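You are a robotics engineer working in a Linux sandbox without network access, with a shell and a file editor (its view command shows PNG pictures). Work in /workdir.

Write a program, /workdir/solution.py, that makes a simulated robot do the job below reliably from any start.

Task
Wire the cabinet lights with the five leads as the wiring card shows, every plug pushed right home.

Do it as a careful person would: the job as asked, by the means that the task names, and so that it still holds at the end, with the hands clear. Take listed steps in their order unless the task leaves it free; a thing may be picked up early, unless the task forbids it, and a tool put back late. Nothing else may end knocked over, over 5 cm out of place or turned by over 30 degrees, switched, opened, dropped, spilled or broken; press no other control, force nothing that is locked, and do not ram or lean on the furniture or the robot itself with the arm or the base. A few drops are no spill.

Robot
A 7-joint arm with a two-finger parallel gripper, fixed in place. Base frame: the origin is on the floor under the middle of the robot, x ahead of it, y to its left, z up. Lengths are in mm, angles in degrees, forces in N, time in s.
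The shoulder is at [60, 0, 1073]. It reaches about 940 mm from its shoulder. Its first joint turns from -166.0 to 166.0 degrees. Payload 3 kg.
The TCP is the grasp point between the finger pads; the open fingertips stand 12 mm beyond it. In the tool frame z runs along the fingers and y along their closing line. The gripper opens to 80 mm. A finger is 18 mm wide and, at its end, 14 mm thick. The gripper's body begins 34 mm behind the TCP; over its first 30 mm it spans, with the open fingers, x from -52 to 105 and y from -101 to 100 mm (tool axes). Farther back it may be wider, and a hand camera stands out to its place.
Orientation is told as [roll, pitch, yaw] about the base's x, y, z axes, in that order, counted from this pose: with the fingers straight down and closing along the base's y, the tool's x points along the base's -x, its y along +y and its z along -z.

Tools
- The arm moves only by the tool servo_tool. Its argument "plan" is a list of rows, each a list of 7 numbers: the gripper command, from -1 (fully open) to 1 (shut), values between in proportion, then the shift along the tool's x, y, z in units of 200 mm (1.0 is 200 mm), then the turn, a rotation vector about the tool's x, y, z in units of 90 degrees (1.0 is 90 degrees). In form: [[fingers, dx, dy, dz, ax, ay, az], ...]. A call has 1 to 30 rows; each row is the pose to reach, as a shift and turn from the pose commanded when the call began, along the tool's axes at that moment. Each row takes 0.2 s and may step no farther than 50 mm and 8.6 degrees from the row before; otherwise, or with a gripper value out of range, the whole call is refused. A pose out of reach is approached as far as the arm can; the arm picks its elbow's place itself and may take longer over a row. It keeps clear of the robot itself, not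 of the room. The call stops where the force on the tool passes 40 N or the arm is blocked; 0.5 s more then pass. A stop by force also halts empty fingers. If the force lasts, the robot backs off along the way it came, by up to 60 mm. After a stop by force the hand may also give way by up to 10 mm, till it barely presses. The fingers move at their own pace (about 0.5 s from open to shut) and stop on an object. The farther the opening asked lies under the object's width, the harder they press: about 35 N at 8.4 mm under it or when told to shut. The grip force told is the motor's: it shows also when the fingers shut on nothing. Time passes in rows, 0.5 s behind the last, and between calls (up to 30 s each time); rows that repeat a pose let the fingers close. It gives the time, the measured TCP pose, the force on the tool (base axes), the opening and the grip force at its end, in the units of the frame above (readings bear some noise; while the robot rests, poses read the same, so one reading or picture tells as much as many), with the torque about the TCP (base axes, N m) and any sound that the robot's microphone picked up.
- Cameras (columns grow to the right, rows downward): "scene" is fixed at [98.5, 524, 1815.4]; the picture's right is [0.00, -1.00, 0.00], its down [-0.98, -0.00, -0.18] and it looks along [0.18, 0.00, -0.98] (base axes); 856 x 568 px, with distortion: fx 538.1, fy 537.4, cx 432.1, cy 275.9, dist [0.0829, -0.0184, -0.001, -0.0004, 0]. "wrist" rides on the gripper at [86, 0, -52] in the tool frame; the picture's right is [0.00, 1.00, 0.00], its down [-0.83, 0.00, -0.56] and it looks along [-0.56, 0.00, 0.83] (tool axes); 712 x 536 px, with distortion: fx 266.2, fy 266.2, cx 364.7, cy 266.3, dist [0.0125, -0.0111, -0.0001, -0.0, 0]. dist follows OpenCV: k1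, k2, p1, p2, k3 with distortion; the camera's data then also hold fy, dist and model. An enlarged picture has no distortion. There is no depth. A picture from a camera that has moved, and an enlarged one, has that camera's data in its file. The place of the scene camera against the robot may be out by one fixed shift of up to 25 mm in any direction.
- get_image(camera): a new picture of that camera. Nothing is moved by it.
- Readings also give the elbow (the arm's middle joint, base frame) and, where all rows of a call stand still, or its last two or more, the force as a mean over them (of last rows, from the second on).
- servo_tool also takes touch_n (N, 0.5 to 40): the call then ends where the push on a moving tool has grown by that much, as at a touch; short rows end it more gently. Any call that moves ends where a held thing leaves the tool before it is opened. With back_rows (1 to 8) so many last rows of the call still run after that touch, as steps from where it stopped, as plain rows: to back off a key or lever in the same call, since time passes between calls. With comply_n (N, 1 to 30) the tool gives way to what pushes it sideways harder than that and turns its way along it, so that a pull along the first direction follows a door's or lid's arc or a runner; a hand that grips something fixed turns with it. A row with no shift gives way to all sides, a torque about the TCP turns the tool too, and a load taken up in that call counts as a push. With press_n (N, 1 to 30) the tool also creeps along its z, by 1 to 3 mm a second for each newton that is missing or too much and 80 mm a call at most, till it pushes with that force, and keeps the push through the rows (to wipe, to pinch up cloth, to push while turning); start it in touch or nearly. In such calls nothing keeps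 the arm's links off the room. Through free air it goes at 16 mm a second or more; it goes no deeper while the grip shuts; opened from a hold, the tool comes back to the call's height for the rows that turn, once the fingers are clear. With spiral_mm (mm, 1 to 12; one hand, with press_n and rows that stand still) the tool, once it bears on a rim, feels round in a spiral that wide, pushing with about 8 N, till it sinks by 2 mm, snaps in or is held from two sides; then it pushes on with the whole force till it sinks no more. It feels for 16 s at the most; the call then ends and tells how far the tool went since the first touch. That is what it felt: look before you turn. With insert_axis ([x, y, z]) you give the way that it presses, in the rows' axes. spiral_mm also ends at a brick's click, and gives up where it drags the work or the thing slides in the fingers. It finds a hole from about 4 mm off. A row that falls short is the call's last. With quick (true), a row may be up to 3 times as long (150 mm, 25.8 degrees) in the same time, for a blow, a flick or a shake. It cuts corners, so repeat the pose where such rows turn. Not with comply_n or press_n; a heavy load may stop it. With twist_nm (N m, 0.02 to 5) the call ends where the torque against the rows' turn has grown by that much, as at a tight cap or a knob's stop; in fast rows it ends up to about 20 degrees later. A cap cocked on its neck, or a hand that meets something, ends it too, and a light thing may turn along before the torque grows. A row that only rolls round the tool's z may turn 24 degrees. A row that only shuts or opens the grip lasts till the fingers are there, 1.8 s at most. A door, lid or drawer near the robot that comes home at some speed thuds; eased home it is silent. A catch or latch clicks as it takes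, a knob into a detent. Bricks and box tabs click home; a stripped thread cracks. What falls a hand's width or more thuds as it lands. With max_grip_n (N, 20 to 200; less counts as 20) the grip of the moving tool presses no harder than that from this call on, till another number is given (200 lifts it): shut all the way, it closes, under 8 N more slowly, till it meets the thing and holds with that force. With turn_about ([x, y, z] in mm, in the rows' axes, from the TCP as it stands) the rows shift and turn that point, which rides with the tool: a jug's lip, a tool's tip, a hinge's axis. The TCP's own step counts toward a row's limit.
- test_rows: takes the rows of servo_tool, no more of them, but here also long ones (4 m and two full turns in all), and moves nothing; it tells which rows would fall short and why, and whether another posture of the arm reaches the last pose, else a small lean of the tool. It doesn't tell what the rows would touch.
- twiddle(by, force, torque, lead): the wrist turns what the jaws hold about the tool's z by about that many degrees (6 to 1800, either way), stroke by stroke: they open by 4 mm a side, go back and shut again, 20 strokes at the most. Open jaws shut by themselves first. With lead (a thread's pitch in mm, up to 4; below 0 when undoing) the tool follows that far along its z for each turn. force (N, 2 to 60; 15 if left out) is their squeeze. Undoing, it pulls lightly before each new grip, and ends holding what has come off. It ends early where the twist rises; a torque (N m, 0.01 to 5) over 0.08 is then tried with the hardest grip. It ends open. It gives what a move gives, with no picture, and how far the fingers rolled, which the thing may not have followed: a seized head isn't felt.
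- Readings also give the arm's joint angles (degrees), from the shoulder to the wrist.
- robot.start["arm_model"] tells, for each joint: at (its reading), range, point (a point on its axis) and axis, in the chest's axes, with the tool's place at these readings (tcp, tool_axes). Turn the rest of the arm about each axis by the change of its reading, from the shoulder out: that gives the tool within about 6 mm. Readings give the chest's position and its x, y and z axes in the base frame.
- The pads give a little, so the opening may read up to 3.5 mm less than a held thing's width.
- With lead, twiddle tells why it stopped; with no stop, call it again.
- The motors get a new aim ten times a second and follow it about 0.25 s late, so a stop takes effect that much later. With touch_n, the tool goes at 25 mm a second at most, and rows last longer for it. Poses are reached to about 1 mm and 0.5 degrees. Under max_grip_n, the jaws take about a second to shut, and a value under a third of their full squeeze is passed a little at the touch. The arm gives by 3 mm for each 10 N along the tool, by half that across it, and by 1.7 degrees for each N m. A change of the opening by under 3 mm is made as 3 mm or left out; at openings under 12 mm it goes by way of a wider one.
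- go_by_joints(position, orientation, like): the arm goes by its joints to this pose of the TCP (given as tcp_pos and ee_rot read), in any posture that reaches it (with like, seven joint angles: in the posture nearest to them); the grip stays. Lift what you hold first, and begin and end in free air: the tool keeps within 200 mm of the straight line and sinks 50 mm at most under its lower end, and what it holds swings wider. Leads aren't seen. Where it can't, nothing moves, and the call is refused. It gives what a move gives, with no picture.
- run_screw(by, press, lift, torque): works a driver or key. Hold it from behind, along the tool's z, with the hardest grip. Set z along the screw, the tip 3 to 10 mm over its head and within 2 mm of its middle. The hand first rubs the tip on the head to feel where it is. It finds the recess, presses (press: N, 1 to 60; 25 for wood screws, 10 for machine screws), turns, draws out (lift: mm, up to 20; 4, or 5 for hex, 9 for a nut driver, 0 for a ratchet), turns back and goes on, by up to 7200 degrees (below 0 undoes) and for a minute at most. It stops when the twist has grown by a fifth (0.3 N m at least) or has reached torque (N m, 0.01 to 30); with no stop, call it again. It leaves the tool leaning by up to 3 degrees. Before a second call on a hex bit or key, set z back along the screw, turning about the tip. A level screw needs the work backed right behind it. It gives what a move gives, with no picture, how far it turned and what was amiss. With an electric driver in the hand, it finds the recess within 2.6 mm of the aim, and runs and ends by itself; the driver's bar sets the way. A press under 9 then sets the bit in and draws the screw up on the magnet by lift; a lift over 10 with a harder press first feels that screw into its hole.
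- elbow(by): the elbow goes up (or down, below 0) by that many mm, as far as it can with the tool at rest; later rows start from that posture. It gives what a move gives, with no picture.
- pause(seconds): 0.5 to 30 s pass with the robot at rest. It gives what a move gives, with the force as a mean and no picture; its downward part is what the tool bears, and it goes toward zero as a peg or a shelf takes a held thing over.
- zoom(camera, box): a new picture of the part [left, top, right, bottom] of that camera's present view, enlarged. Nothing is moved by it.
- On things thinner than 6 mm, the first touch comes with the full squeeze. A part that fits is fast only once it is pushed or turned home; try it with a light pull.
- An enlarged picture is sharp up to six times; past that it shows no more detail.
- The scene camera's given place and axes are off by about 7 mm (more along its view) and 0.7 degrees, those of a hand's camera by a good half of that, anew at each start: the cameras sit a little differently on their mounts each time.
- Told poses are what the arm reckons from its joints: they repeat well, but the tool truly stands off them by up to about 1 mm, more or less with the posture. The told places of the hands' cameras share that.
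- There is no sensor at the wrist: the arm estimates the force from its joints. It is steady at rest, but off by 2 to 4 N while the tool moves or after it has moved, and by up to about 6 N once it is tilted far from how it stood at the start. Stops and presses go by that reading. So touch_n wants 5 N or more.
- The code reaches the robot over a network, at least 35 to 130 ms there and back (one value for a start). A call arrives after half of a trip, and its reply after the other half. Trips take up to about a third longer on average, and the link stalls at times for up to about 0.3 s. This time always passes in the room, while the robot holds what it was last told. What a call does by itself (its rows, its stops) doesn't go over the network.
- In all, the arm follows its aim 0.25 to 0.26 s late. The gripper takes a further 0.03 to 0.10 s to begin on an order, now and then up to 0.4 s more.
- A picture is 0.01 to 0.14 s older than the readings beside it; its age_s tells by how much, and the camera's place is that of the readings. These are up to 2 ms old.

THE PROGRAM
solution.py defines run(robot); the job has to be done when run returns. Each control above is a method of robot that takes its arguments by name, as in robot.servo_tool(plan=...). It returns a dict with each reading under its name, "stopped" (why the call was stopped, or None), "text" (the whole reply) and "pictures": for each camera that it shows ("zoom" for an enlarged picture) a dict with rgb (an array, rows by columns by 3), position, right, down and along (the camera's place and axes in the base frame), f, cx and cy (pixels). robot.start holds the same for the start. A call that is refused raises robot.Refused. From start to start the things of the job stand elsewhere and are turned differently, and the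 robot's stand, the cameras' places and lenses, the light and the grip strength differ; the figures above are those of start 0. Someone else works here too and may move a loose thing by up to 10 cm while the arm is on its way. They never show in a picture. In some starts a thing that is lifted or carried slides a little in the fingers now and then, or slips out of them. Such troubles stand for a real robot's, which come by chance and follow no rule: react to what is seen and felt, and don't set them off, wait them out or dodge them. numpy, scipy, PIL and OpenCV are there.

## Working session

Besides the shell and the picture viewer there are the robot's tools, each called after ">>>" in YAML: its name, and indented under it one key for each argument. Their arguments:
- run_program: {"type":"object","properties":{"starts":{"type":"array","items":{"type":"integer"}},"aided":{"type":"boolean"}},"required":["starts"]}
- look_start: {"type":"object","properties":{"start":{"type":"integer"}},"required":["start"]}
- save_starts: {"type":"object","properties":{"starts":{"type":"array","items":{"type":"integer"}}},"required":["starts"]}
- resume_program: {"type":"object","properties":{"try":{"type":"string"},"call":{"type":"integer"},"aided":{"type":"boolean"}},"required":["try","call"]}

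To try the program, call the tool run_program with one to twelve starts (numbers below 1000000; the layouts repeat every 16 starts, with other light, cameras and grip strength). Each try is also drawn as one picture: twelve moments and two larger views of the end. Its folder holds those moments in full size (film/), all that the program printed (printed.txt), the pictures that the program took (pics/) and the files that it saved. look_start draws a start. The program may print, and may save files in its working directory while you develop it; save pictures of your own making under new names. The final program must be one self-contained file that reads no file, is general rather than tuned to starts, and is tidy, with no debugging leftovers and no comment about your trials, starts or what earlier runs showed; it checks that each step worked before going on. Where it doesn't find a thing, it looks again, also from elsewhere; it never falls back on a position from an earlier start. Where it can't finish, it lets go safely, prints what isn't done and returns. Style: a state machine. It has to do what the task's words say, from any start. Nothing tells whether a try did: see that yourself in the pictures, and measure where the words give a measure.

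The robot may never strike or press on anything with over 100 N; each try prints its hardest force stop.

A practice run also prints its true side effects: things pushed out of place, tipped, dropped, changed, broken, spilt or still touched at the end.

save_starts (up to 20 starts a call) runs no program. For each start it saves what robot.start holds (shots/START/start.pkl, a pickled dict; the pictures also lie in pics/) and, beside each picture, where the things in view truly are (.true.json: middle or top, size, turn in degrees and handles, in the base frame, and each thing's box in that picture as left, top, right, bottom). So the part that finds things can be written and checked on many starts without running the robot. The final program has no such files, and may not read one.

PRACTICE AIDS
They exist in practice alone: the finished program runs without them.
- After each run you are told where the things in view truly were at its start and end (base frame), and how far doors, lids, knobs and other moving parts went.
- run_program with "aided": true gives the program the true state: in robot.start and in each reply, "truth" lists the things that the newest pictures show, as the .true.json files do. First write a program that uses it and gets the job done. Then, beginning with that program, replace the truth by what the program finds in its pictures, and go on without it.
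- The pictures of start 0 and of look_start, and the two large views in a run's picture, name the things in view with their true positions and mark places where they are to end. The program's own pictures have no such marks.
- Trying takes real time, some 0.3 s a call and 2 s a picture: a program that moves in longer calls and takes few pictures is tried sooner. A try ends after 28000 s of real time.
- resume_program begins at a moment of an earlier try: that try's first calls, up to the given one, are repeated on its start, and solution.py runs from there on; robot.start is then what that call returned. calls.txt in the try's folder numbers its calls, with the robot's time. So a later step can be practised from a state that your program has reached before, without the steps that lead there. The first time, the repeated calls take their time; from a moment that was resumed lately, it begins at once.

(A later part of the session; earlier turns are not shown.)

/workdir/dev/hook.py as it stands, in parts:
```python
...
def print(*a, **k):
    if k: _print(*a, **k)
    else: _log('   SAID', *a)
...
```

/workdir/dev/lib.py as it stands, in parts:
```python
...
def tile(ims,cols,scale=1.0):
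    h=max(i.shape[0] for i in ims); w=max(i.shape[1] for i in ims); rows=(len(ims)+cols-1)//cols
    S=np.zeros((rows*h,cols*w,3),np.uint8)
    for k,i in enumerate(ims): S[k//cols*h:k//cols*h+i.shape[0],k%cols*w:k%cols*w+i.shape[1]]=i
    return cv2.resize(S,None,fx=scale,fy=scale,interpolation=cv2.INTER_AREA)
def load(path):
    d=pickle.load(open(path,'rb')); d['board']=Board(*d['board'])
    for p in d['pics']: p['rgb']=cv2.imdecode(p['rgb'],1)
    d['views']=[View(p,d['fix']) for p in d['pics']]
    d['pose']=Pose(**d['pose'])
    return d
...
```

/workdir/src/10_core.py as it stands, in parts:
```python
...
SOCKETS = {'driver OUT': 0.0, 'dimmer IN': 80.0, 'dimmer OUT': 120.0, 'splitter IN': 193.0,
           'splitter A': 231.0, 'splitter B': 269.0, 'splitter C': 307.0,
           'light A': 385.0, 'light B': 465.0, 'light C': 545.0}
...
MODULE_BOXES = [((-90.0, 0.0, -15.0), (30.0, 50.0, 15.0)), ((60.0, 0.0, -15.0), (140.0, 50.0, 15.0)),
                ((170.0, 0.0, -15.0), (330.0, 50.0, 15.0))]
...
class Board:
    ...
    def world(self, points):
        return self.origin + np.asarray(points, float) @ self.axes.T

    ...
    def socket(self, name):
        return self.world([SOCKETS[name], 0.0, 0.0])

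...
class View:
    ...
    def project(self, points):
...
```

```bash
cd /workdir && cat src/50_arm.py src/60_grips.py; cat dev/lib.py; cat dev/ends.py
```

```text
# ------------------------------------------------------------------------------------ the arm

class Pose:
    """A pose of the hand. yaw is not wrapped, so that it also tells which way round the wrist goes.

    With no lean the fingers point down and the camera looks along the heading yaw. lean is a
    rotation vector in the base's axes.
    """

    def __init__(self, tcp, yaw, lean=(0.0, 0.0, 0.0)):
        self.tcp, self.yaw, self.lean = np.array(tcp, float), float(yaw), np.array(lean, float)

    @classmethod
    def pitched(cls, tcp, yaw, pitch):
        return cls(tcp, yaw, pitch * level(yaw + 90.0))

    @classmethod
    def from_axes(cls, tcp, axes, near_yaw):
        swing = np.cross(-UP, axes[:, 2])
        lean = unit(swing) * math.degrees(math.atan2(np.linalg.norm(swing), -axes[2, 2]))
        yaw = heading(-(turn(lean).T @ axes)[:, 0])
        return cls(tcp, near_yaw + wrap(yaw - near_yaw), lean)

    @property
    def axes(self):
        return turn(self.lean) @ frame(self.yaw) @ FINGERS_DOWN

    def point(self, in_tool):
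        return self.tcp + np.asarray(in_tool, float) @ self.axes.T

    def shifted(self, by):
        return Pose(self.tcp + by, self.yaw, self.lean)

    def placing(self, in_tool, at):
        """The pose with these axes that brings a point of the tool to a place."""
        return self.shifted(at - self.point(in_tool))

    def toward(self, other, share, pivot):
        """A pose on the way to another, on which the tool's point pivot goes straight."""
        between = Pose(self.tcp, self.yaw + share * (other.yaw - self.yaw), self.lean + share * (other.lean - self.lean))
        return between.placing(pivot, self.point(pivot) + share * (other.point(pivot) - self.point(pivot)))


def wrist_middle(place):
    """The hand's yaw at this place with the last joint in the middle of its range."""
    return heading(place - SHOULDER) + 45.0


def wrist_yaw(yaw, place):
    """The one of yaw's turns that is nearest to the middle of the last joint's range."""
    return wrist_middle(place) + wrap(yaw - wrist_middle(place))


def within_wrist(yaw, place, span):
    return float(np.clip(yaw, wrist_middle(place) - span, wrist_middle(place) + span))


def opening(width):
    return 1.0 - width / 40.0


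SHUT = 1.0
WRIST_SPAN = 163.0  # how far the last joint turns from its middle


class Arm:
    """Moves by poses in the base frame, and takes the hand camera's pictures."""

    def __init__(self, robot):
        self.robot = robot
        self.reply = robot.start
        self.grip = opening(min(robot.start['gripper_width'], 80.0))
        self.aim = self.measured(wrist_yaw(robot.start['ee_rot'][2], np.array(robot.start['tcp_pos'])))
        self.heard = ''
        self.fix = None
        self.lens = dict(robot.start['pictures']['wrist'])
        camera = View(self.lens)
        self.eye_in_tool = (camera.eye - self.aim.tcp) @ self.aim.axes
        self.camera_in_tool = camera.axes @ self.aim.axes

    def measured(self, near_yaw=None):
        roll, pitch, yaw = self.reply['ee_rot']
        return Pose.from_axes(self.reply['tcp_pos'], frame(yaw, pitch, roll) @ FINGERS_DOWN,
                              self.aim.yaw if near_yaw is None else near_yaw)

    def settle(self):
        """Counts the next moves from where the hand stands, which takes out what it fell short by."""
        self.aim = self.measured()

    @property
    def width(self):
        return self.reply['gripper_width']

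    @property
    def wrist_at_end(self):
        return min(abs(self.reply['joint angles'][-1] - end) for end in self.robot.start['arm_model']['range'][-1]) < 1.0

    def rows(self, poses):
        axes = self.aim.axes
        return [[float(v) for v in (self.grip, *((pose.tcp - self.aim.tcp) @ axes / 200),
                                    *(turn_between(axes, pose.axes) / 90))] for pose in poses]

    def path(self, goals, step, swing, pivot):
        poses, start = [], self.aim
        for goal in goals:
            angle = abs(goal.yaw - start.yaw) + np.linalg.norm(goal.lean - start.lean)
            way = np.linalg.norm(goal.point(pivot) - start.point(pivot)) + math.radians(angle) * np.linalg.norm(pivot)
            count = max(1, math.ceil(way / step), math.ceil(angle / swing))
            poses += [start.toward(goal, k / count, pivot) for k in range(1, count + 1)]
            start = goal
        return poses

    def move(self, *goals, grip=None, step=40.0, swing=8.0, rest=0, pivot=(0.0, 0.0, 0.0), **options):
        """Goes through the poses. False if the robot stopped on the way."""
        if grip is not None:
            self.grip = grip
        poses = self.path(goals or [self.aim], step, swing, np.array(pivot))
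        poses += poses[-1:] * rest
        self.heard = ''
        while poses:
            count = 1
            while count < min(30, len(poses)) and abs(poses[count].yaw - self.aim.yaw) < 150:
                count += 1
            part, poses = poses[:count], poses[count:]
            self.reply = self.robot.servo_tool(plan=self.rows(part), **options)
            self.heard += str(self.reply.get('heard') or '')
            if self.reply['stopped']:
                here = self.measured(min(part, key=lambda pose: np.linalg.norm(pose.tcp - self.reply['tcp_pos'])).yaw)
                fine = self.path(part, 0.2 if step < 5 else 2.0, 1.0, np.zeros(3))
                self.aim = min([self.aim] + fine, key=lambda pose: self.gap(pose, here))
                return False
            self.aim = part[-1]
        return True

    @staticmethod
    def gap(a, b):
        """How far two poses are apart, a degree counted as 1.5 mm."""
        return math.hypot(np.linalg.norm(a.tcp - b.tcp), 1.5 * np.linalg.norm(turn_between(a.axes, b.axes)))

    def travel(self, *goals, **options):
        """Moves through free air and checks by the readings that the hand arrived."""
        for _ in range(2):
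            went = self.move(*goals, **options)
            here = self.measured()
            if went and self.gap(here, goals[-1]) < 2.2:
                return True
            if not went:
                return False
            self.aim, goals = here, goals[-1:]
        return self.gap(here, goals[-1]) < 4.0

    def untwist(self):
        """Turns the upper arm back if it has rolled over, which costs the wrist some of its range. Wants free air."""
        joints = self.reply['joint angles']
        if abs(joints[2]) > 75:
            like = [heading(self.aim.tcp - SHOULDER), 0.0, 0.0, joints[3], 0.0, joints[5], joints[6]]
            with contextlib.suppress(self.robot.Refused):
                self.reply = self.robot.go_by_joints(position=self.reply['tcp_pos'], orientation=self.reply['ee_rot'], like=like)
                self.settle()

    def eye_at(self, eye, yaw, pitch):
        """The hand's pose that puts its camera there."""
        return Pose.pitched(eye, wrist_yaw(yaw, eye), pitch).placing(self.eye_in_tool, eye)

    def camera(self):
        """The hand camera as it stands now, without a new picture."""
        here = self.measured()
        right, down, along = self.camera_in_tool @ here.axes.T
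        return View(dict(self.lens, position=here.point(self.eye_in_tool), right=right, down=down, along=along), self.fix)

    def look(self, points):
        """An enlarged picture of the part of the hand camera's view that holds these points."""
        rows, cols = self.lens['rgb'].shape[:2]
        pixels = np.clip(self.camera().project(points), 0, [cols, rows])
        low, high = pixels.min(0), pixels.max(0)
        half = np.minimum(np.maximum((high - low) / 2, [cols / 12, rows / 12]), [cols / 2, rows / 2])
        middle = np.clip((low + high) / 2, half, [cols, rows] - half)
        box = [int(round(v)) for v in (*(middle - half), *(middle + half))]
        picture = self.robot.zoom(camera='wrist', box=box)['pictures']['zoom']
        # The camera is placed by the hand's own reading, so that seeing and moving share one frame.
        eye = self.measured().tcp + View(picture).axes.T @ self.camera_in_tool @ self.eye_in_tool
        return View(dict(picture, position=eye), self.fix)



# -------------------------------------------------------------------------------------- grips

CARD_BOX = ((-250.0, 150.0, TABLE_Z), (750.0, 400.0, 400.0))
PIN_LENGTH = PIN_TIP[0] - BODY_HALF[0]
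FULL_STRETCH = 713.0
FINGERTIP = np.array([0.0, 0.0, 12.0])
PALM = np.array([(x, y, -34.0) for x in np.linspace(-52, 105, 9) for y in np.linspace(-101, 100, 11)])
SNUG = 19.0  # the opening that clears a plug between its seated neighbours


def stretch(pose):
    """How far the wrist's middle is from the shoulder."""
    fingers = pose.axes[:, 2]
    back = pose.tcp - 207.0 * fingers - SHOULDER
    along = back @ fingers
    return math.hypot(along, np.linalg.norm(back - along * fingers) - 88.0)


def within_reach(pose):
    """The pose, leant outward about its TCP as far as the arm needs to reach it."""
    outward = level(heading(pose.tcp - SHOULDER) - 90.0)
    leant = (Pose(pose.tcp, pose.yaw, pose.lean + lean * outward) for lean in range(0, 40, 3))
    return next((option for option in leant if stretch(option) < FULL_STRETCH), pose)


def finger_points(width):
    """Points on the outside of the fingers, in the tool's frame."""
    profile = ((12, 14.5), (3, 15), (-6, 15.2), (-14, 20), (-22, 25.5), (-33, 26))
    return np.array([(x, side * (width / 2 + share * thick), z) for x in (-9.0, 0.0, 9.0) for side in (-1, 1)
                     for share in (0.0, 0.5, 1.0) for z, thick in profile])


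def seated_plug(board, colour, socket, gap=0.0):
    return Plug(colour, board.world([SOCKETS[socket], -BODY_HALF[0] - gap, 0.0]), frame(board.yaw), 1.0, socket)


def seated_box(socket):
    """The room that a seated plug takes, with all that is under it."""
    return (SOCKETS[socket] - 7.0, -45.0, TABLE_Z), (SOCKETS[socket] + 7.0, 0.0, 7.0)


def in_hand(plug, pose):
    """The plug in the tool's frame as the flat pads hold it: midway between them and square to them."""
    pin, side = unit((plug.axes[:, 0] @ pose.axes) * [1.0, 0.0, 1.0]), np.array([0.0, 1.0, 0.0])
    return Plug(plug.colour, ((plug.middle - pose.tcp) @ pose.axes) * [1.0, 0.0, 1.0],
                np.column_stack([pin, side, np.cross(pin, side)]), plug.score)


def in_room(held, pose):
    return Plug(held.colour, pose.point(held.middle), pose.axes @ held.axes, held.score)


def fit_held(view, held, pose):
    """The held plug in the tool's frame as the view shows it, in case it slid."""
    def shown(points):
        x, y, z = ((points - pose.tcp) @ pose.axes).T
        return (abs(y) < 6.0) | (x > 10.5) | (z > 16.0)

    def fit(along, down, pitch):
        plug = fit_plug(edges, expected.moved([along, 0, down], [0, pitch, 0]), (1.5, 0.4, 1.5, 1, 3, 0.7), (2.5, 1.5, 1, 0.7), shown)
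        return Plug(held.colour, (plug.middle - pose.tcp) @ pose.axes, pose.axes.T @ plug.axes, plug.score)

    expected = in_room(held, pose)
    edges = [Edges(view, held.colour, expected.middle, shaded=True)]
    plain = fit(0, 0, 0)
    if plain.score > 0.8:
        return plain
    slid = max((fit(*start) for start in itertools.product((-6, -3, 0, 3, 6), (2, -1, -4), (-16, -8, 0, 8, 16))), key=lambda plug: plug.score)
    return slid if slid.score > plain.score + 0.12 else plain


def seating_pose(board, held, hole, depth, roll):
    """The hand's pose that has the held plug in line with a hole, its tip this deep in it."""
    way, upright = board.axes[:, 1], frame(board.yaw) @ FINGERS_DOWN
    pin = upright @ held.axes[:, 0]
    swing = unit(np.cross(pin, way)) * math.degrees(math.acos(np.clip(pin @ way, -1, 1)))
    pose = Pose.from_axes(hole, turn(way * roll) @ turn(swing) @ upright, wrist_yaw(board.yaw, hole))
    return pose.placing(held.point(PIN_TIP), hole + depth * way)


class Grip:
    def __init__(self, pose, width, cost):
        self.pose, self.width, self.cost = pose, width, cost


class Room:
    """What is in the hand's way, and the grips that keep clear of it."""

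    def __init__(self, board, seated, leads, wrist_span=WRIST_SPAN):
        self.board, self.seated, self.leads, self.wrist_span = board, list(seated), leads, wrist_span
        self.loose = [plug for lead in leads for plug in lead.loose if plug.score]
        self.cables = np.concatenate([np.zeros((0, 3))] + [lead.cable for lead in leads])
        self.wary = True  # of hanging cables; the fingers brush past them only when nothing else is left

    def boxes(self, but=None):
        return [BOARD_BOX, CARD_BOX] + MODULE_BOXES + [seated_box(name) for name in self.seated if name != but]

    def clearance(self, pose, width, but=None):
        """How far the hand is from the table, the kit and the seated plugs."""
        fingers, palm = (self.board.local(pose.point(points)) for points in (finger_points(width), PALM))
        return min(box_distances(fingers, self.boxes(but)).min(), box_distances(palm, self.boxes(but)).min() + 2.0,
                   fingers[:, 2].min() - TABLE_Z + 1.0, palm[:, 2].min() - TABLE_Z - 12.0)

    def plug_clearance(self, pose, width, but=None):
        """How far the fingers are from the loose plugs."""
        fingers = pose.point(finger_points(width))
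        boxes = [(-BODY_HALF, BODY_HALF), ((TAIL[0], -3.5, -3.5), (PIN_TIP[0], 3.5, 3.5))]
        return min([99.0] + [box_distances((fingers - plug.middle) @ plug.axes, boxes).min() for plug in self.loose
                             if but is None or not plug.same_as(but, 8.0)])

    def cable_under(self, pose, width):
        """How many mm of cable lie where the fingers come down and close, beside what they are to take."""
        x, y, _ = ((self.cables - pose.point(FINGERTIP)) @ pose.axes).T
        return STRIDE * np.count_nonzero((abs(x) < 11.0) & (abs(y) > 4.0) & (abs(y) < width / 2 + 15.0))

    def cable_over(self, pose, width):
        """Whether a cable hangs where the fingers come down, so that they would jam it."""
        x, y, _ = ((self.cables - pose.point(FINGERTIP)) @ pose.axes).T
        return self.wary and np.any((abs(x) < 13.0) & (abs(y) < width / 2 + 18.0) & (self.cables[:, 2] > self.board.table + 8.0))

    def seating_roll(self, held, socket):
        """The least roll about the pin with which the hand can push this plug home, or None."""
        hole = self.board.socket(socket)
        for roll in (0, 6, -6, 12, -12, 18, -18):
            if (stretch(seating_pose(self.board, held, hole, PIN_LENGTH + 8.0, roll)) < FULL_STRETCH - 3.0
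                    and self.clearance(seating_pose(self.board, held, hole, PIN_LENGTH - 1.0, roll), SNUG, socket) > 0.5):
                return roll
        return None

    def plug_grip(self, plug, socket):
        """The best way to take a lying plug so that it can go into the socket, if one is given, or None."""
        yaw = within_wrist(wrist_yaw(plug.yaw, plug.middle), plug.middle, self.wrist_span)
        narrowest = max(SNUG - 1.0, plug.breadth + 3.0) + 0.3 * abs(wrap(yaw - plug.yaw))
        options = sorted((0.12 * abs(pitch) + 0.35 * abs(roll) + 0.12 * (28 - width) + 0.4 * abs(along + 1) + 0.3 * (above - 9),
                          pitch, roll, width, along, above)
                         for pitch in (0, 8, -8, 16, -16, -24) for roll in (0, 6, -6, 12, -12) for width in (28, 23, SNUG)
                         for along in (-1, -4, 2) for above in (9, 10.5) if width >= narrowest)
        best, seatable = None, {}
        for cost, pitch, roll, width, along, above in options:
            if best and cost >= best.cost:
                break
            pose = Pose(plug.middle, yaw, (pitch + plug.dip * (abs(plug.dip) > 8)) * level(yaw + 90) + roll * level(yaw))
            pose = pose.placing([0.0, 0.0, above], plug.point([along, 0.0, 0.0]))
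            if not seatable.get(pitch, True) or stretch(pose) > FULL_STRETCH:
                continue
            gap = min(self.clearance(pose, width), self.plug_clearance(pose, width, plug))
            if gap < 1.0 or self.cable_over(pose, width):
                continue
            if pitch not in seatable:
                seatable[pitch] = not socket or self.seating_roll(in_hand(plug, pose), socket) is not None
            cost += 0.5 * max(0.0, 3.0 - gap) + 0.05 * self.cable_under(pose, width)
            if seatable[pitch] and (best is None or cost < best.cost):
                best = Grip(pose, width, cost)
        return best

    def cable_grip(self, point, yaw):
        """The way to pinch a cable that runs through this point with this heading, or None."""
        yaw = min((wrist_yaw(yaw + flip, point) for flip in (0, 180)), key=lambda yaw: abs(yaw - wrist_middle(point)))
        for lean, width in itertools.product((0.0, 2.0), (16.0, 12.0)):
            pose = within_reach(Pose([*point[:2], self.board.table + FINGERTIP[2]], yaw, lean * self.board.axes[:, 0]))
            pose = pose.placing(FINGERTIP, np.array([*point[:2], self.board.table]))
            pose = pose.shifted((self.board.table + 0.4 - pose.point(finger_points(width))[:, 2].min()) * UP)
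            gap = min(self.clearance(pose, width), self.plug_clearance(pose, width))
            if stretch(pose) < FULL_STRETCH + 2 and gap > 1.2 and not self.cable_over(pose, width):
                above = pose.point(FINGERTIP)[2] - self.board.table
                return Grip(pose, width, 0.4 * self.cable_under(pose, width) + above + 0.2 * (16 - width))
        return None

    def seated_grip(self, plug):
        """How a plug in its socket will sit in the hand, and the roll that goes with it."""
        for pitch in (0, -8, -16, -24):
            pose = Pose.pitched(plug.middle, plug.yaw, pitch).placing([0.0, 0.0, 8.0], plug.point([-3.0, 0.0, 0.0]))
            held = in_hand(plug, pose)
            roll = self.seating_roll(held, plug.socket)
            if roll is not None:
                return held, roll
        raise Trouble(f'the plug in {plug.socket} is out of reach')


def seat_gap(view, board, plug):
    """How far a plug stands out of its socket: infinite if the hole is empty, None if the view doesn't tell."""
    if spot_socket(view, board, plug.socket, 3.0) is not None:
        return math.inf
    edges = [Edges(view, plug.colour, plug.middle)]
    fits = [fit_plug(edges, seated_plug(board, plug.colour, plug.socket, gap), (2, 0.7, 0.5, 10, 2, 2), (2, 1.5, 1, 0.7))
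            for gap in (0.0, 4.0, 8.0)]
    best = max(fits, key=lambda fit: fit.score + 0.1 * (fit is fits[0]))
    return -board.local(best.middle)[1] - BODY_HALF[0] if best.score > 0.5 else None


def spot_cable(view, colour, point, yaw):
    """The place and heading of the cable that runs nearest to this point and heading, or None."""
    across = np.arange(-16, 16.01, 0.25)
    best = (0.0, None)
    for skew in range(-30, 31, 6):
        colours, _ = view.resample(plane_grid(point, level(yaw + skew + 90), level(yaw + skew), across, np.arange(-9.0, 9.1)))
        profile = ndimage.uniform_filter1d(np.median(strength(colours, colour), axis=0), 7)
        ridge = profile[14:-14] - np.maximum(profile[:-28], profile[28:])
        score = np.minimum(ridge, 0.3 + 0.2 * ridge) * np.exp(-(across[14:-14] / 12) ** 2)
        if score.max() > max(best[0], 0.07):
            best = (score.max(), (point + across[14 + score.argmax()] * level(yaw + skew + 90), yaw + skew))
    return best[1]
import sys, json, glob, pickle, os, time
exec(''.join(open(f).read() for f in sorted(glob.glob('/workdir/src/[1-8]*.py'))))
def loadpic(path):
    path=path.replace('.png','').replace('.json','')
    d=json.load(open(path+'.json')); d['rgb']=cv2.imread(path+'.png')[...,::-1].copy()
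    return d
def draw(chart,leads,strays=(),base=None):
    im=np.clip(chart.view.rgb if base is None else base,0,255).astype(np.uint8)[...,::-1].copy()
    cols=[(0,255,0),(0,200,255),(255,0,255),(255,255,0),(0,0,255),(255,128,0)]
    for k,l in enumerate(leads):
        c=cols[k%6]
        if l.cable is not None: cv2.polylines(im,[np.round(chart.view.project(l.cable)).astype(np.int32)],False,c,1)
        for p in l.plugs:
            a,b=np.round(chart.view.project(p.point([[0,0,0],[30,0,0]]))).astype(int)
            cv2.arrowedLine(im,tuple(a),tuple(b),c,1,tipLength=0.25)
        if l.cable is not None: cv2.putText(im,'%d/%d'%(l.cost,3*len(l.cable)),tuple(np.round(chart.view.project(l.cable[len(l.cable)//2])).astype(int)),0,0.4,c,1)
    for p in strays:
        a,b=np.round(chart.view.project(p.point([[0,0,0],[30,0,0]]))).astype(int)
        cv2.arrowedLine(im,tuple(a),tuple(b),(0,0,0),2,tipLength=0.25)
    return im
def overlay(view,plug,pin=True):
    im=view.rgb[...,::-1].astype(np.uint8).copy()
    pts,_=outline(view,plug)
    for q in view.project(plug.point(pts)): cv2.circle(im,(int(round(q[0]*16)),int(round(q[1]*16))),20,(0,255,0),-1,shift=4)
    h=cv2.convexHull(np.round(view.project(plug.point(PIN))).astype(np.int32)); cv2.polylines(im,[h],True,(0,255,255),1)
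    return im
def tile(ims,cols,scale=1.0):
    h=max(i.shape[0] for i in ims); w=max(i.shape[1] for i in ims); rows=(len(ims)+cols-1)//cols
    S=np.zeros((rows*h,cols*w,3),np.uint8)
    for k,i in enumerate(ims): S[k//cols*h:k//cols*h+i.shape[0],k%cols*w:k%cols*w+i.shape[1]]=i
    return cv2.resize(S,None,fx=scale,fy=scale,interpolation=cv2.INTER_AREA)
def load(path):
    d=pickle.load(open(path,'rb')); d['board']=Board(*d['board'])
    for p in d['pics']: p['rgb']=cv2.imdecode(p['rgb'],1)
    d['views']=[View(p,d['fix']) for p in d['pics']]
    d['pose']=Pose(**d['pose'])
    return d
def P(v): return v and Plug(**v)
def leads_of(s): return [Lead([P(p) for p in pl],c,k) for pl,c,k in s['leads']]
"""ends.py 'glob' : the last survey of each run"""
from lib import *
ims=[]
for d in sorted(glob.glob('/workdir/runs/'+sys.argv[1]),key=lambda s:int(s.split('start')[1])):
    f=sorted(glob.glob(d+'/*_survey.pkl'))[-1]
    s=load(f); ch=Map(s['views'][:2],s['board'],(-110,-250),(650,70),1.0)
    im=draw(ch,[])
    cv2.putText(im,d.split('/')[-1],(5,im.shape[0]-10),0,0.7,(0,255,255),2); ims.append(im)
cv2.imwrite('/workdir/dev/a.png',tile(ims,2,float(sys.argv[2]) if len(sys.argv)>2 else 1.0))
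```

```bash
cd /workdir && ls runs/023_start190008 | grep -v pkl; ls runs | tail -20; ls runs/023_start190008/film | head -30; sed -n 225,262p runs/023_start190008/calls.txt | cut -c1-300
```

```text
calls.txt
film
film.png
log.txt
pics
printed.txt
solution.py
022_start180004
022_start180007
022_start180009
022_start180011
022_start180012
022_start180014
022_start180015
022_start180031
023_start173567
023_start180007
023_start190001
023_start190005
023_start190006
023_start190008
023_start190009
023_start190010
023_start190012
023_start190013
023_start190015
023_start190031
00_0s.png
01_44s.png
02_99s.png
03_168s.png
04_237s.png
05_349s.png
06_439s.png
07_606s.png
08_827s.png
09_1021s.png
10_1193s.png
11_1353s.png
225 396.2 s servo_tool
226 400.8 s servo_tool
227 404.1 s servo_tool
228 404.2 s zoom
229 405.7 s servo_tool
230 405.8 s zoom
231 406.8 s servo_tool
232 408.4 s servo_tool
233 409.6 s servo_tool
234 416.6 s servo_tool
235 421.4 s servo_tool
236 421.5 s zoom
237 422.9 s servo_tool
238 424.5 s servo_tool
239 425.3 s servo_tool
240 426.6 s servo_tool
241 426.7 s zoom
242 428.1 s servo_tool
243 430.0 s servo_tool
244 436.7 s servo_tool
245 439.5 s servo_tool
246 440.4 s servo_tool
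247 441.4 s servo_tool
248 443.6 s servo_tool
249 443.6 s zoom
250 444.7 s servo_tool
251 447.4 s servo_tool
252 448.4 s servo_tool
253 448.5 s zoom
254 448.5 s zoom
255 450.4 s servo_tool
256 453.5 s servo_tool
257 453.6 s zoom
258 454.6 s servo_tool
259 456.2 s servo_tool
260 457.2 s servo_tool
261 458.7 s servo_tool
262 459.9 s servo_tool
```

```bash
cd /workdir/dev && cat > t30.py <<'E'
from lib import *
R='/workdir/runs/023_start190008/'
ims=[]
for f in ['0220_release','0236_align','0241_align','0249_release','0257_inspect','0268_release']:
    s=load(R+f+'.pkl'); v=s['views'][-1]; b=s['board']
    im=v.rgb[...,::-1].copy()
    for box in MODULE_BOXES[:3]:
        (x0,y0,z0),(x1,y1,z1)=box
        pts=v.project(b.world([[x0,y0,z0],[x1,y0,z0],[x1,y0,z1],[x0,y0,z1]]))
        cv2.polylines(im,[np.round(np.clip(pts,-3000,3000)).astype(np.int32)],True,(0,255,255),1)
    for n in SOCKETS:
        q=v.project(b.socket(n)); cv2.circle(im,tuple(np.round(np.clip(q,-3000,3000)).astype(int)),3,(0,255,0),-1)
    cv2.putText(im,f,(5,20),0,0.7,(0,255,255),2); ims.append(im)
cv2.imwrite('a.png',tile(ims,3,0.85))
E
python3 t30.py
```

```text
(no output)
```

View /workdir/dev/a.png

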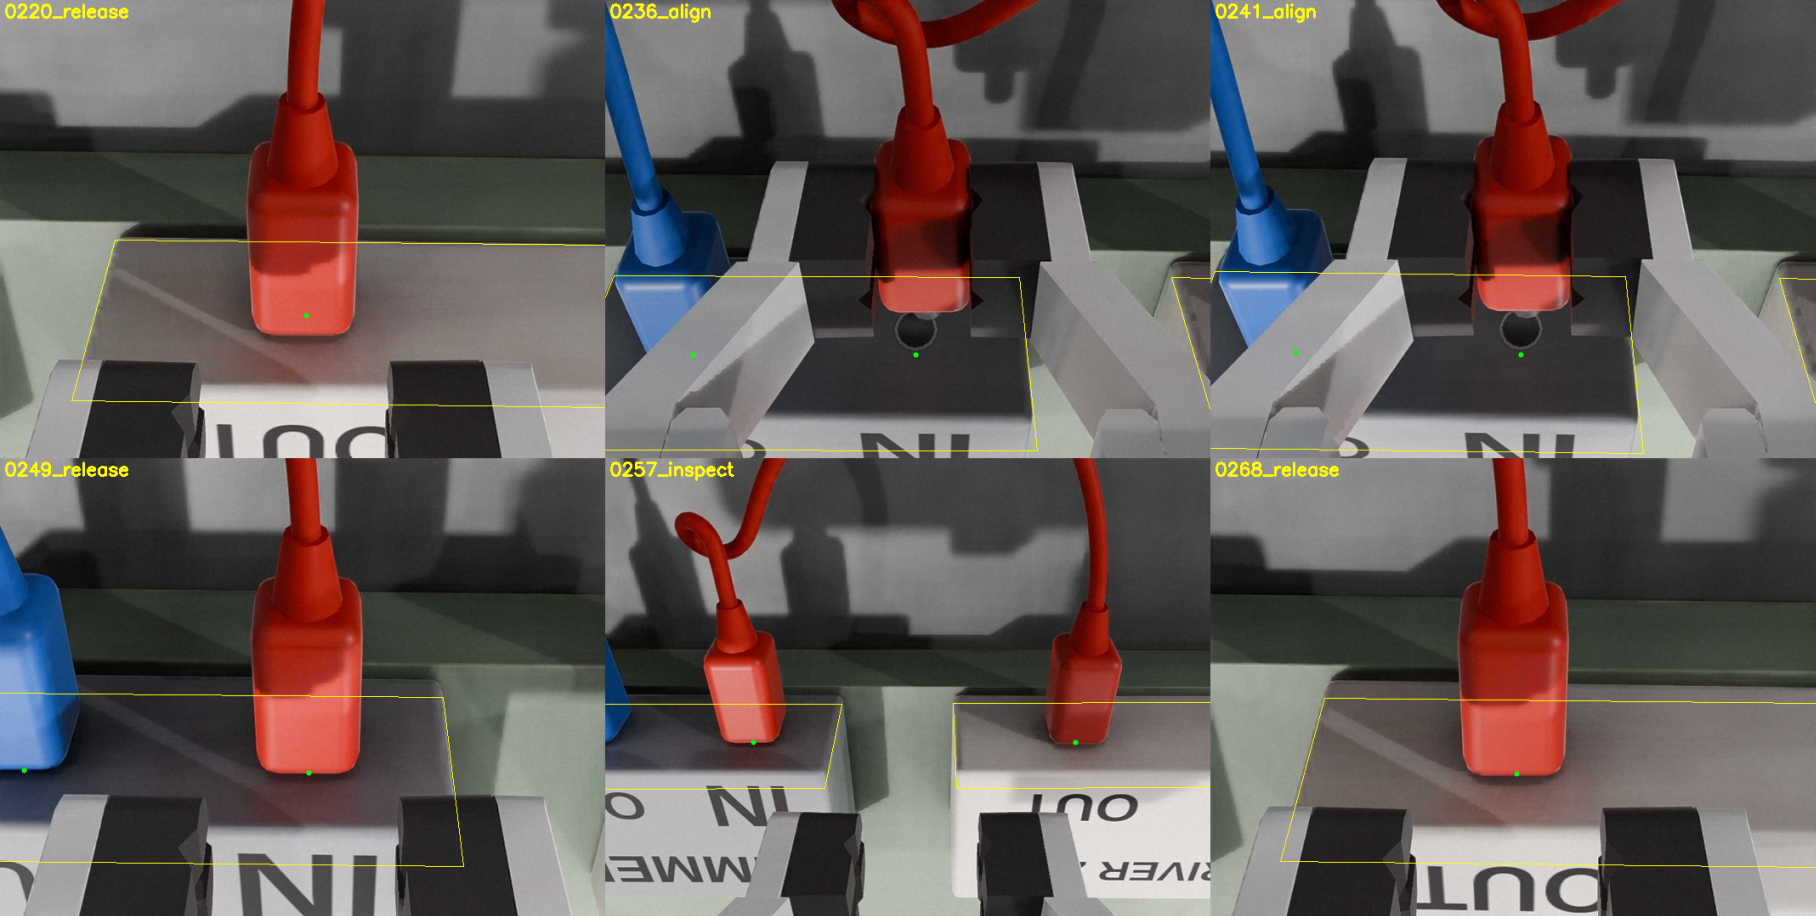

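```bash
cd /workdir/dev && python3 -c "
import cv2,glob
for f in sorted(glob.glob('/workdir/runs/023_start190008/film/*.png')): print(f, cv2.imread(f).shape)
"; ls /workdir/runs/023_start190008/pics | head; ls /workdir/runs/023_start190008/pics | wc -l; grep -n "survey\|gap driver OUT" /workdir/runs/023_start190008/log.txt | cut -c1-120 | sed -n 8,90p
```

```text
/workdir/runs/023_start190008/film/00_0s.png (400, 640, 3)
/workdir/runs/023_start190008/film/01_44s.png (400, 640, 3)
/workdir/runs/023_start190008/film/02_99s.png (400, 640, 3)
/workdir/runs/023_start190008/film/03_168s.png (400, 640, 3)
/workdir/runs/023_start190008/film/04_237s.png (400, 640, 3)
/workdir/runs/023_start190008/film/05_349s.png (400, 640, 3)
/workdir/runs/023_start190008/film/06_439s.png (400, 640, 3)
/workdir/runs/023_start190008/film/07_606s.png (400, 640, 3)
/workdir/runs/023_start190008/film/08_827s.png (400, 640, 3)
/workdir/runs/023_start190008/film/09_1021s.png (400, 640, 3)
/workdir/runs/023_start190008/film/10_1193s.png (400, 640, 3)
/workdir/runs/023_start190008/film/11_1353s.png (400, 640, 3)
000_scene.json
000_scene.png
000_wrist.json
000_wrist.png
002_wrist.json
002_wrist.png
005_zoom.json
005_zoom.png
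007_zoom.json
007_zoom.png
484
169:#167 t=303 [45.0, 39.0, 16.0, 104.0, -17.0, 40.0, 26.0] survey
190:#189 t=340 [47.0, 36.0, 7.0, 109.0, -6.0, 37.0, 12.0] survey
201:#198 t=351 [92.0, 39.0, -10.0, 106.0, 12.0, 36.0, 110.0] survey
221:   gap driver OUT 0.9
222:#220 t=390 [69.0, 44.0, 1.0, 94.0, -2.0, 44.0, 26.0] survey
251:#249 t=444 [88.0, 43.0, -27.0, 102.0, 26.0, 42.0, 3.0] survey
254:   gap driver OUT 3.1
264:   gap driver OUT 4.2
265:#268 t=470 [91.0, 47.0, -25.0, 93.0, 25.0, 46.0, 10.0] survey
274:   gap driver OUT 4.3
275:#283 t=493 [90.0, 47.0, -24.0, 93.0, 24.0, 46.0, 11.0] survey
284:   gap driver OUT 4.2
285:#298 t=516 [89.0, 47.0, -23.0, 93.0, 23.0, 46.0, 12.0] survey
295:#313 t=539 [85.0, 42.0, -23.0, 101.0, 23.0, 43.0, 4.0] survey
298:   gap driver OUT 3.2
309:#331 t=566 [84.0, 42.0, -22.0, 101.0, 22.0, 43.0, 5.0] survey
312:   gap driver OUT 2.9
323:#349 t=591 [84.0, 42.0, -22.0, 100.0, 22.0, 43.0, 5.0] survey
326:   gap driver OUT 3.2
341:#370 t=619 [81.0, 40.0, -22.0, 104.0, 21.0, 41.0, 2.0] survey
344:   gap driver OUT 2.9
355:#389 t=646 [80.0, 40.0, -21.0, 104.0, 21.0, 41.0, 2.0] survey
358:   gap driver OUT 3.0
369:#407 t=672 [80.0, 40.0, -21.0, 104.0, 20.0, 41.0, 3.0] survey
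372:   gap driver OUT 2.9
383:#425 t=698 [74.0, 38.0, -21.0, 108.0, 20.0, 39.0, -4.0] survey
386:   gap driver OUT 2.9
401:#446 t=725 [73.0, 38.0, -20.0, 108.0, 20.0, 39.0, -4.0] survey
404:   gap driver OUT 2.5
419:#467 t=753 [72.0, 37.0, -19.0, 108.0, 18.0, 39.0, -2.0] survey
422:   gap driver OUT 2.5
442:#491 t=785 [68.0, 37.0, -18.0, 109.0, 18.0, 38.0, -6.0] survey
445:   gap driver OUT 2.4
460:#512 t=812 [66.0, 36.0, -16.0, 109.0, 16.0, 38.0, -5.0] survey
463:   gap driver OUT 2.4
478:#533 t=840 [65.0, 36.0, -15.0, 109.0, 14.0, 37.0, -3.0] survey
481:   gap driver OUT 2.4
496:#554 t=868 [61.0, 36.0, -14.0, 110.0, 13.0, 37.0, -7.0] survey
499:   gap driver OUT 2.2
520:#578 t=899 [59.0, 36.0, -12.0, 108.0, 11.0, 39.0, -5.0] survey
523:   gap driver OUT 1.7
543:#603 t=932 [56.0, 35.0, -10.0, 109.0, 9.0, 37.0, -4.0] survey
546:   gap driver OUT 1.5
566:#628 t=964 [51.0, 35.0, -8.0, 110.0, 7.0, 36.0, -6.0] survey
569:   gap driver OUT 1.7
589:#652 t=994 [49.0, 35.0, -5.0, 110.0, 5.0, 37.0, -4.0] survey
592:   gap driver OUT 1.2
612:#676 t=1025 [46.0, 35.0, -3.0, 110.0, 2.0, 37.0, -3.0] survey
615:   gap driver OUT 1.0
640:#703 t=1059 [38.0, 36.0, -2.0, 107.0, 2.0, 39.0, -10.0] survey
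643:   gap driver OUT 0.9
663:#729 t=1092 [35.0, 36.0, 2.0, 108.0, -2.0, 38.0, -7.0] survey
666:   gap driver OUT 0.3
687:#753 t=1123 [32.0, 36.0, 5.0, 108.0, -5.0, 38.0, -6.0] survey
690:   gap driver OUT 0.4
711:#778 t=1155 [22.0, 38.0, 7.0, 104.0, -8.0, 39.0, -11.0] survey
714:   gap driver OUT -0.3
739:#805 t=1189 [19.0, 38.0, 11.0, 104.0, -12.0, 39.0, -8.0] survey
742:   gap driver OUT -0.3
766:#832 t=1224 [16.0, 39.0, 14.0, 103.0, -14.0, 40.0, -7.0] survey
769:   gap driver OUT -0.8
796:#862 t=1261 [9.0, 44.0, 15.0, 96.0, -16.0, 44.0, -12.0] survey
799:   gap driver OUT -0.8
823:#890 t=1297 [6.0, 44.0, 19.0, 96.0, -19.0, 44.0, -11.0] survey
826:   gap driver OUT -1.4
850:#917 t=1332 [3.0, 44.0, 22.0, 96.0, -22.0, 45.0, -9.0] survey
853:   gap driver OUT -1.3
```

View /workdir/runs/023_start190008/film.png

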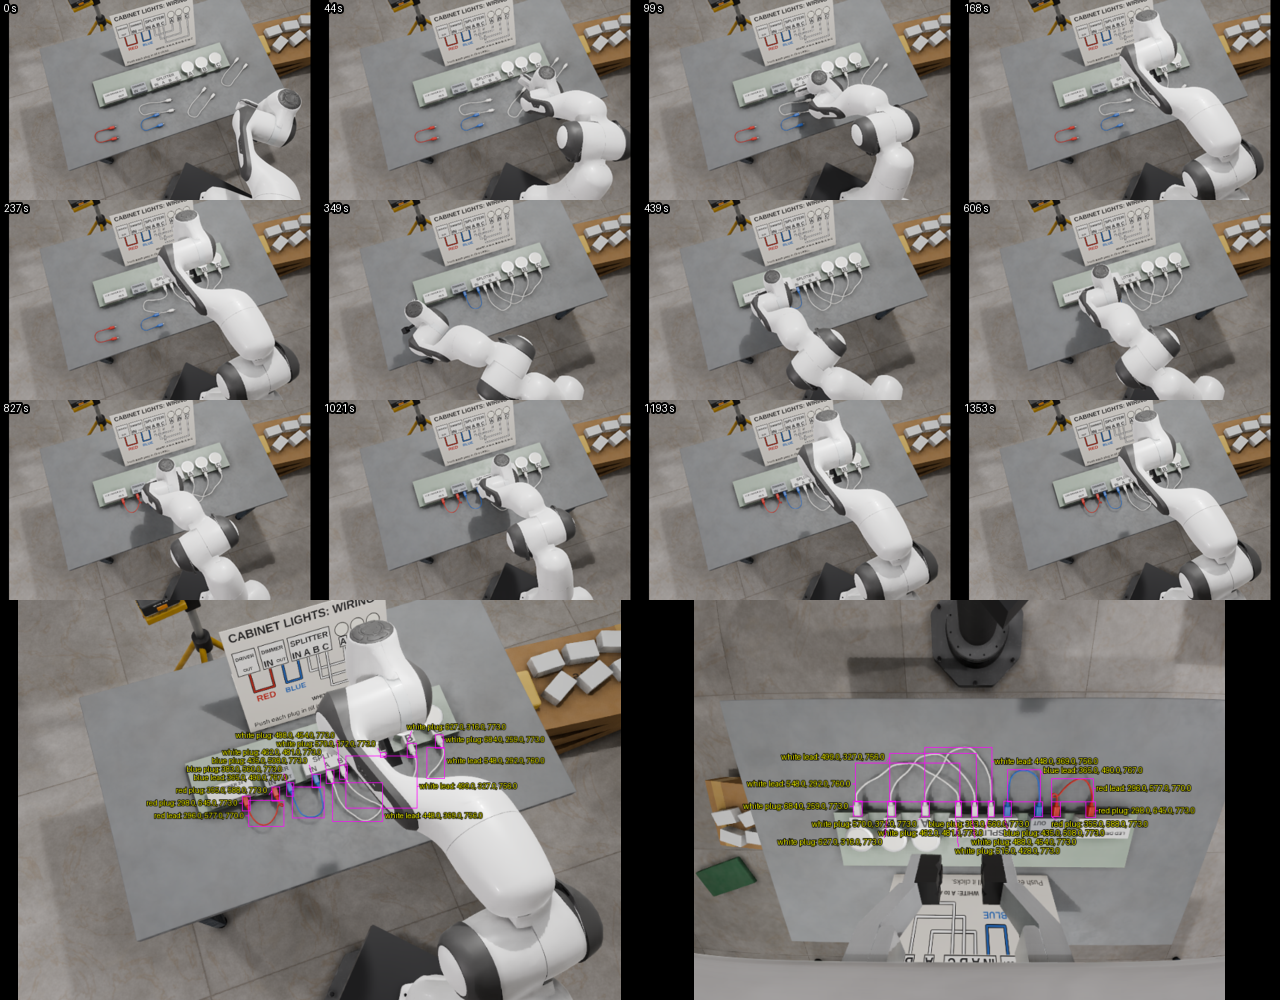

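```bash
cd /workdir/dev && cat > t31.py <<'E'
import re,glob,sys,numpy as np
for d in sorted(glob.glob('/workdir/runs/02[23]_start*')+glob.glob('/workdir/runs/019_start*')):
    L=open(d+'/log.txt').read().split('\n'); out=[]; j3=None; miss=0
    for k,l in enumerate(L):
        m=re.match(r'#\d+ t=\d+ \[(.*)\] enter',l)
        if m: j3=float(m.group(1).split(',')[2])
        if 'MISSED' in l: miss+=1
        if l.endswith(' release') and 'gap' in L[k+1]:
            g=L[k+1].split()[-1]
            out.append((j3,g,miss)); miss=0
    print(d.split('/')[-1][:16].ljust(16),' '.join(f"{j:.0f}:{g}{'*'*m}" for j,g,m in out[:11]))
E
python3 t31.py
```

```text
019_start106166  22:-0.3 28:0.2* 32:-0.2 34:0.5* 22:-0.2 21:-0.0 17:-1.2 14:-0.8 17:-1.3 24:-1.4
019_start117399  27:0.1 28:-0.2 31:-0.1 42:0.5* 121:-0.7 118:-0.9 138:-1.6 10:-1.0 6:-0.6 2:-0.6
019_start128632  18:-0.1 21:-0.3 24:-0.4 26:0.3 19:0.0 16:-0.3 17:-0.9 6:-0.9 0:-0.9 1:-0.9
019_start139865  17:-0.1 19:-0.2 29:0.0 15:0.0* 26:0.2 -10:0.8 11:-0.8 7:-0.8 -2:-0.5 -5:-0.5
019_start151098  15:-0.0 15:-0.1 15:0.3 20:0.1 16:-0.0 -9:-0.2 8:-0.6 6:-0.6 -6:0.0 -16:-0.5
019_start162333  9:0.3 10:-0.1 14:-0.1 12:0.8 17:-0.7 14:-1.0 14:-0.0 13:-0.1 7:0.0 5:-0.8
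019_start173567  9:0.3 14:0.4 32:0.1 33:0.7* -8:-0.5**** 5:-0.8 15:-0.6 14:0.5 3:0.1
019_start50001   24:-0.1 20:0.3 31:-0.0* 37:0.4 44:0.2 14:0.1* -15:-0.7 -26:-0.6 -12:-0.3 -13:-0.1
019_start61234   30:0.1 34:0.3 38:0.5* 39:0.3 30:-0.2 7:0.5 -12:-0.3 -22:-0.4 -15:0.3 -2:-0.4
019_start72467   32:0.2* 31:-0.1* 34:0.1 38:0.2 27:-0.1 15:0.1 1:-1.2 12:-0.8 6:-1.0 8:-0.6
019_start83700   14:-0.0 18:0.5 11:0.0 10:-0.1 15:0.2 23:0.2 30:-0.6 5:-0.9 9:-0.4 3:-0.1
019_start94933   26:-0.1 26:-0.3* 32:0.1 32:0.1 27:-0.2 24:-0.1 11:-0.8 -14:-0.8 -6:-0.6 3:-0.5
022_start173567  14:0.5 8:0.3* 28:0.3 34:0.6 39:1.0 46:0.9 -13:0.3 -24:-0.2 -3:-0.8 11:-0.6
022_start180000  5:-0.0 2:-0.1* 8:0.1 11:0.3* 24:0.4 29:-0.1* 14:-0.3 22:-0.4 6:-0.4 11:-0.5*
022_start180002  31:0.2 34:0.4 33:0.3 39:0.2 32:0.3 10:0.1 -5:-0.1 -16:-1.0 -8:-0.6 2:-0.5
022_start180003  14:-0.3* 14:-0.1 16:-0.3 19:0.4 22:-0.1 16:-0.1 2:-0.4 5:-0.6 4:-0.6 5:-0.5
022_start180004  15:0.2 19:0.1* 13:0.1 10:0.1 20:-0.6 5:-0.6 6:-0.7 2:-0.7 3:0.3* 14:0.2
022_start180007  27:-0.2 27:0.4* 30:-0.2* 41:-0.4 122:-1.7 136:-0.8 138:-1.5 5:-0.9 5:-0.4 -20:-0.6
022_start180009  13:0.0* 14:0.1 22:-0.0* 11:0.4* 26:0.0 -9:0.1 10:-0.6 6:-0.3 -0:-0.3 -29:-0.6
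022_start180011  14:-0.0 20:0.1* 26:0.3 35:0.9* 19:0.2 -20:0.0 -1:-0.7 3:-0.7 12:-0.2 11:-0.4
022_start180012  18:0.1 18:-0.2 26:-0.3 23:0.1 -0:-0.8 -5:-0.5 3:0.2 20:0.1* 1:-0.5 -33:-0.6
022_start180014  18:0.1* 14:0.0 18:0.1 26:0.0 25:0.1 22:0.1 3:-0.4 -25:-0.5 -11:-0.5 5:-0.3
022_start180015  25:0.3* 33:0.3* 20:0.2 30:0.5 -3:-0.5* -2:-0.5 -0:0.1 5:0.2 10:-0.4 18:-0.2
022_start180031  27:-0.1 32:0.1* 26:-0.0 37:0.1 11:-0.1 10:-0.1* -17:-0.5 -17:-0.5 4:-0.7 -26:-0.3
023_start173567  9:0.1 15:0.5 10:0.2 17:0.4 30:-0.7 24:-0.4 33:0.6 43:0.7 7:-0.6 18:-0.6
023_start180007  26:-0.3* 27:0.3 32:-0.1* 42:-0.2 121:-1.4 119:-1.5 141:-1.7 8:-0.6 3:-0.4 -24:-0.8
023_start190001  29:0.3* 27:0.3 37:0.4* 44:0.0 11:0.3* 19:0.2 -10:-0.1 -21:-0.5 -8:-0.0 -1:-0.1
023_start190005  11:0.4 14:-0.0* 21:0.5 24:0.2* 25:0.2 23:0.2 12:-0.4 -13:-0.2 -4:-0.5 4:-0.1
023_start190006  22:0.5 29:0.3 33:0.5 36:0.6 18:0.5 14:0.2* 13:-0.3 -3:-0.1 9:-0.2 19:-0.1
023_start190008  30:0.8 23:-0.2 32:0.1 33:0.7 21:0.6 19:1.5 16:0.4 6:1.1 0:0.9 -26:4.7* -26:4.2
023_start190009  20:0.8* 21:-0.2 24:0.0 11:0.3* 25:0.1 -11:0.1 10:-0.7 5:-0.7 -2:-0.4 -4:-0.8
023_start190010  15:0.2 19:0.3 20:0.8 26:0.1 14:0.3 -11:0.6 7:-0.3 -22:-0.2 -34:-0.2 -38:-0.3
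023_start190012  17:-0.0 20:-0.1 14:-0.0 27:0.2 38:0.1 29:0.1 2:-0.3 -1:-0.4 -2:-0.5 -35:-0.3
023_start190013  4:0.5 5:-0.0 9:0.4 14:0.3 19:0.2* 17:0.5* 21:-0.1 18:-0.4 12:-0.1 9:-0.1
023_start190015  23:0.5 15:-0.1 12:0.1 17:0.3 31:-0.5 24:-0.3 10:-0.4 18:-0.3 17:0.9 23:0.2*
023_start190031  10:-0.0 15:0.2* 12:-0.1 17:0.3* 32:0.3 42:0.3 -11:-0.8 -17:-0.7 -1:-0.6 4:-0.7
```

```bash
cd /workdir/dev && python3 -c "
import cv2,glob,numpy as np
fs=sorted(glob.glob('/workdir/runs/023_start190008/film/*.png'))
g=[cv2.imread(f,0).astype(np.float32) for f in fs]
for name,(x0,y0,x1,y1) in dict(left=(176,150,222,215),right=(395,88,450,150)).items():
    print(name,[tuple(np.round(cv2.phaseCorrelate(g[0][y0:y1,x0:x1].copy(),a[y0:y1,x0:x1].copy())[0],2).tolist()) for a in g])
ims=[cv2.resize(cv2.imread(fs[k])[80:230,165:460],None,fx=3,fy=3,interpolation=cv2.INTER_CUBIC) for k in (0,5,8,11)]
cv2.imwrite('a.png',np.vstack([np.hstack(ims[:2]),np.hstack(ims[2:])]))
"
```

```text
left [(0.0, 0.0), (-0.07, -0.23), (-0.05, -0.23), (-0.09, -0.22), (-0.08, -0.22), (-0.15, -0.2), (-0.02, -0.14), (-0.07, -0.23), (-0.06, -0.23), (-0.06, -0.22), (-0.08, -0.22), (0.01, 0.01)]
right [(0.0, 0.0), (0.09, -0.14), (0.06, -0.13), (0.24, 0.21), (0.25, 0.05), (-0.07, -0.21), (-0.06, -0.18), (-0.09, -0.18), (-0.08, -0.15), (-0.08, -0.2), (0.03, 0.15), (0.2, 0.17)]
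```

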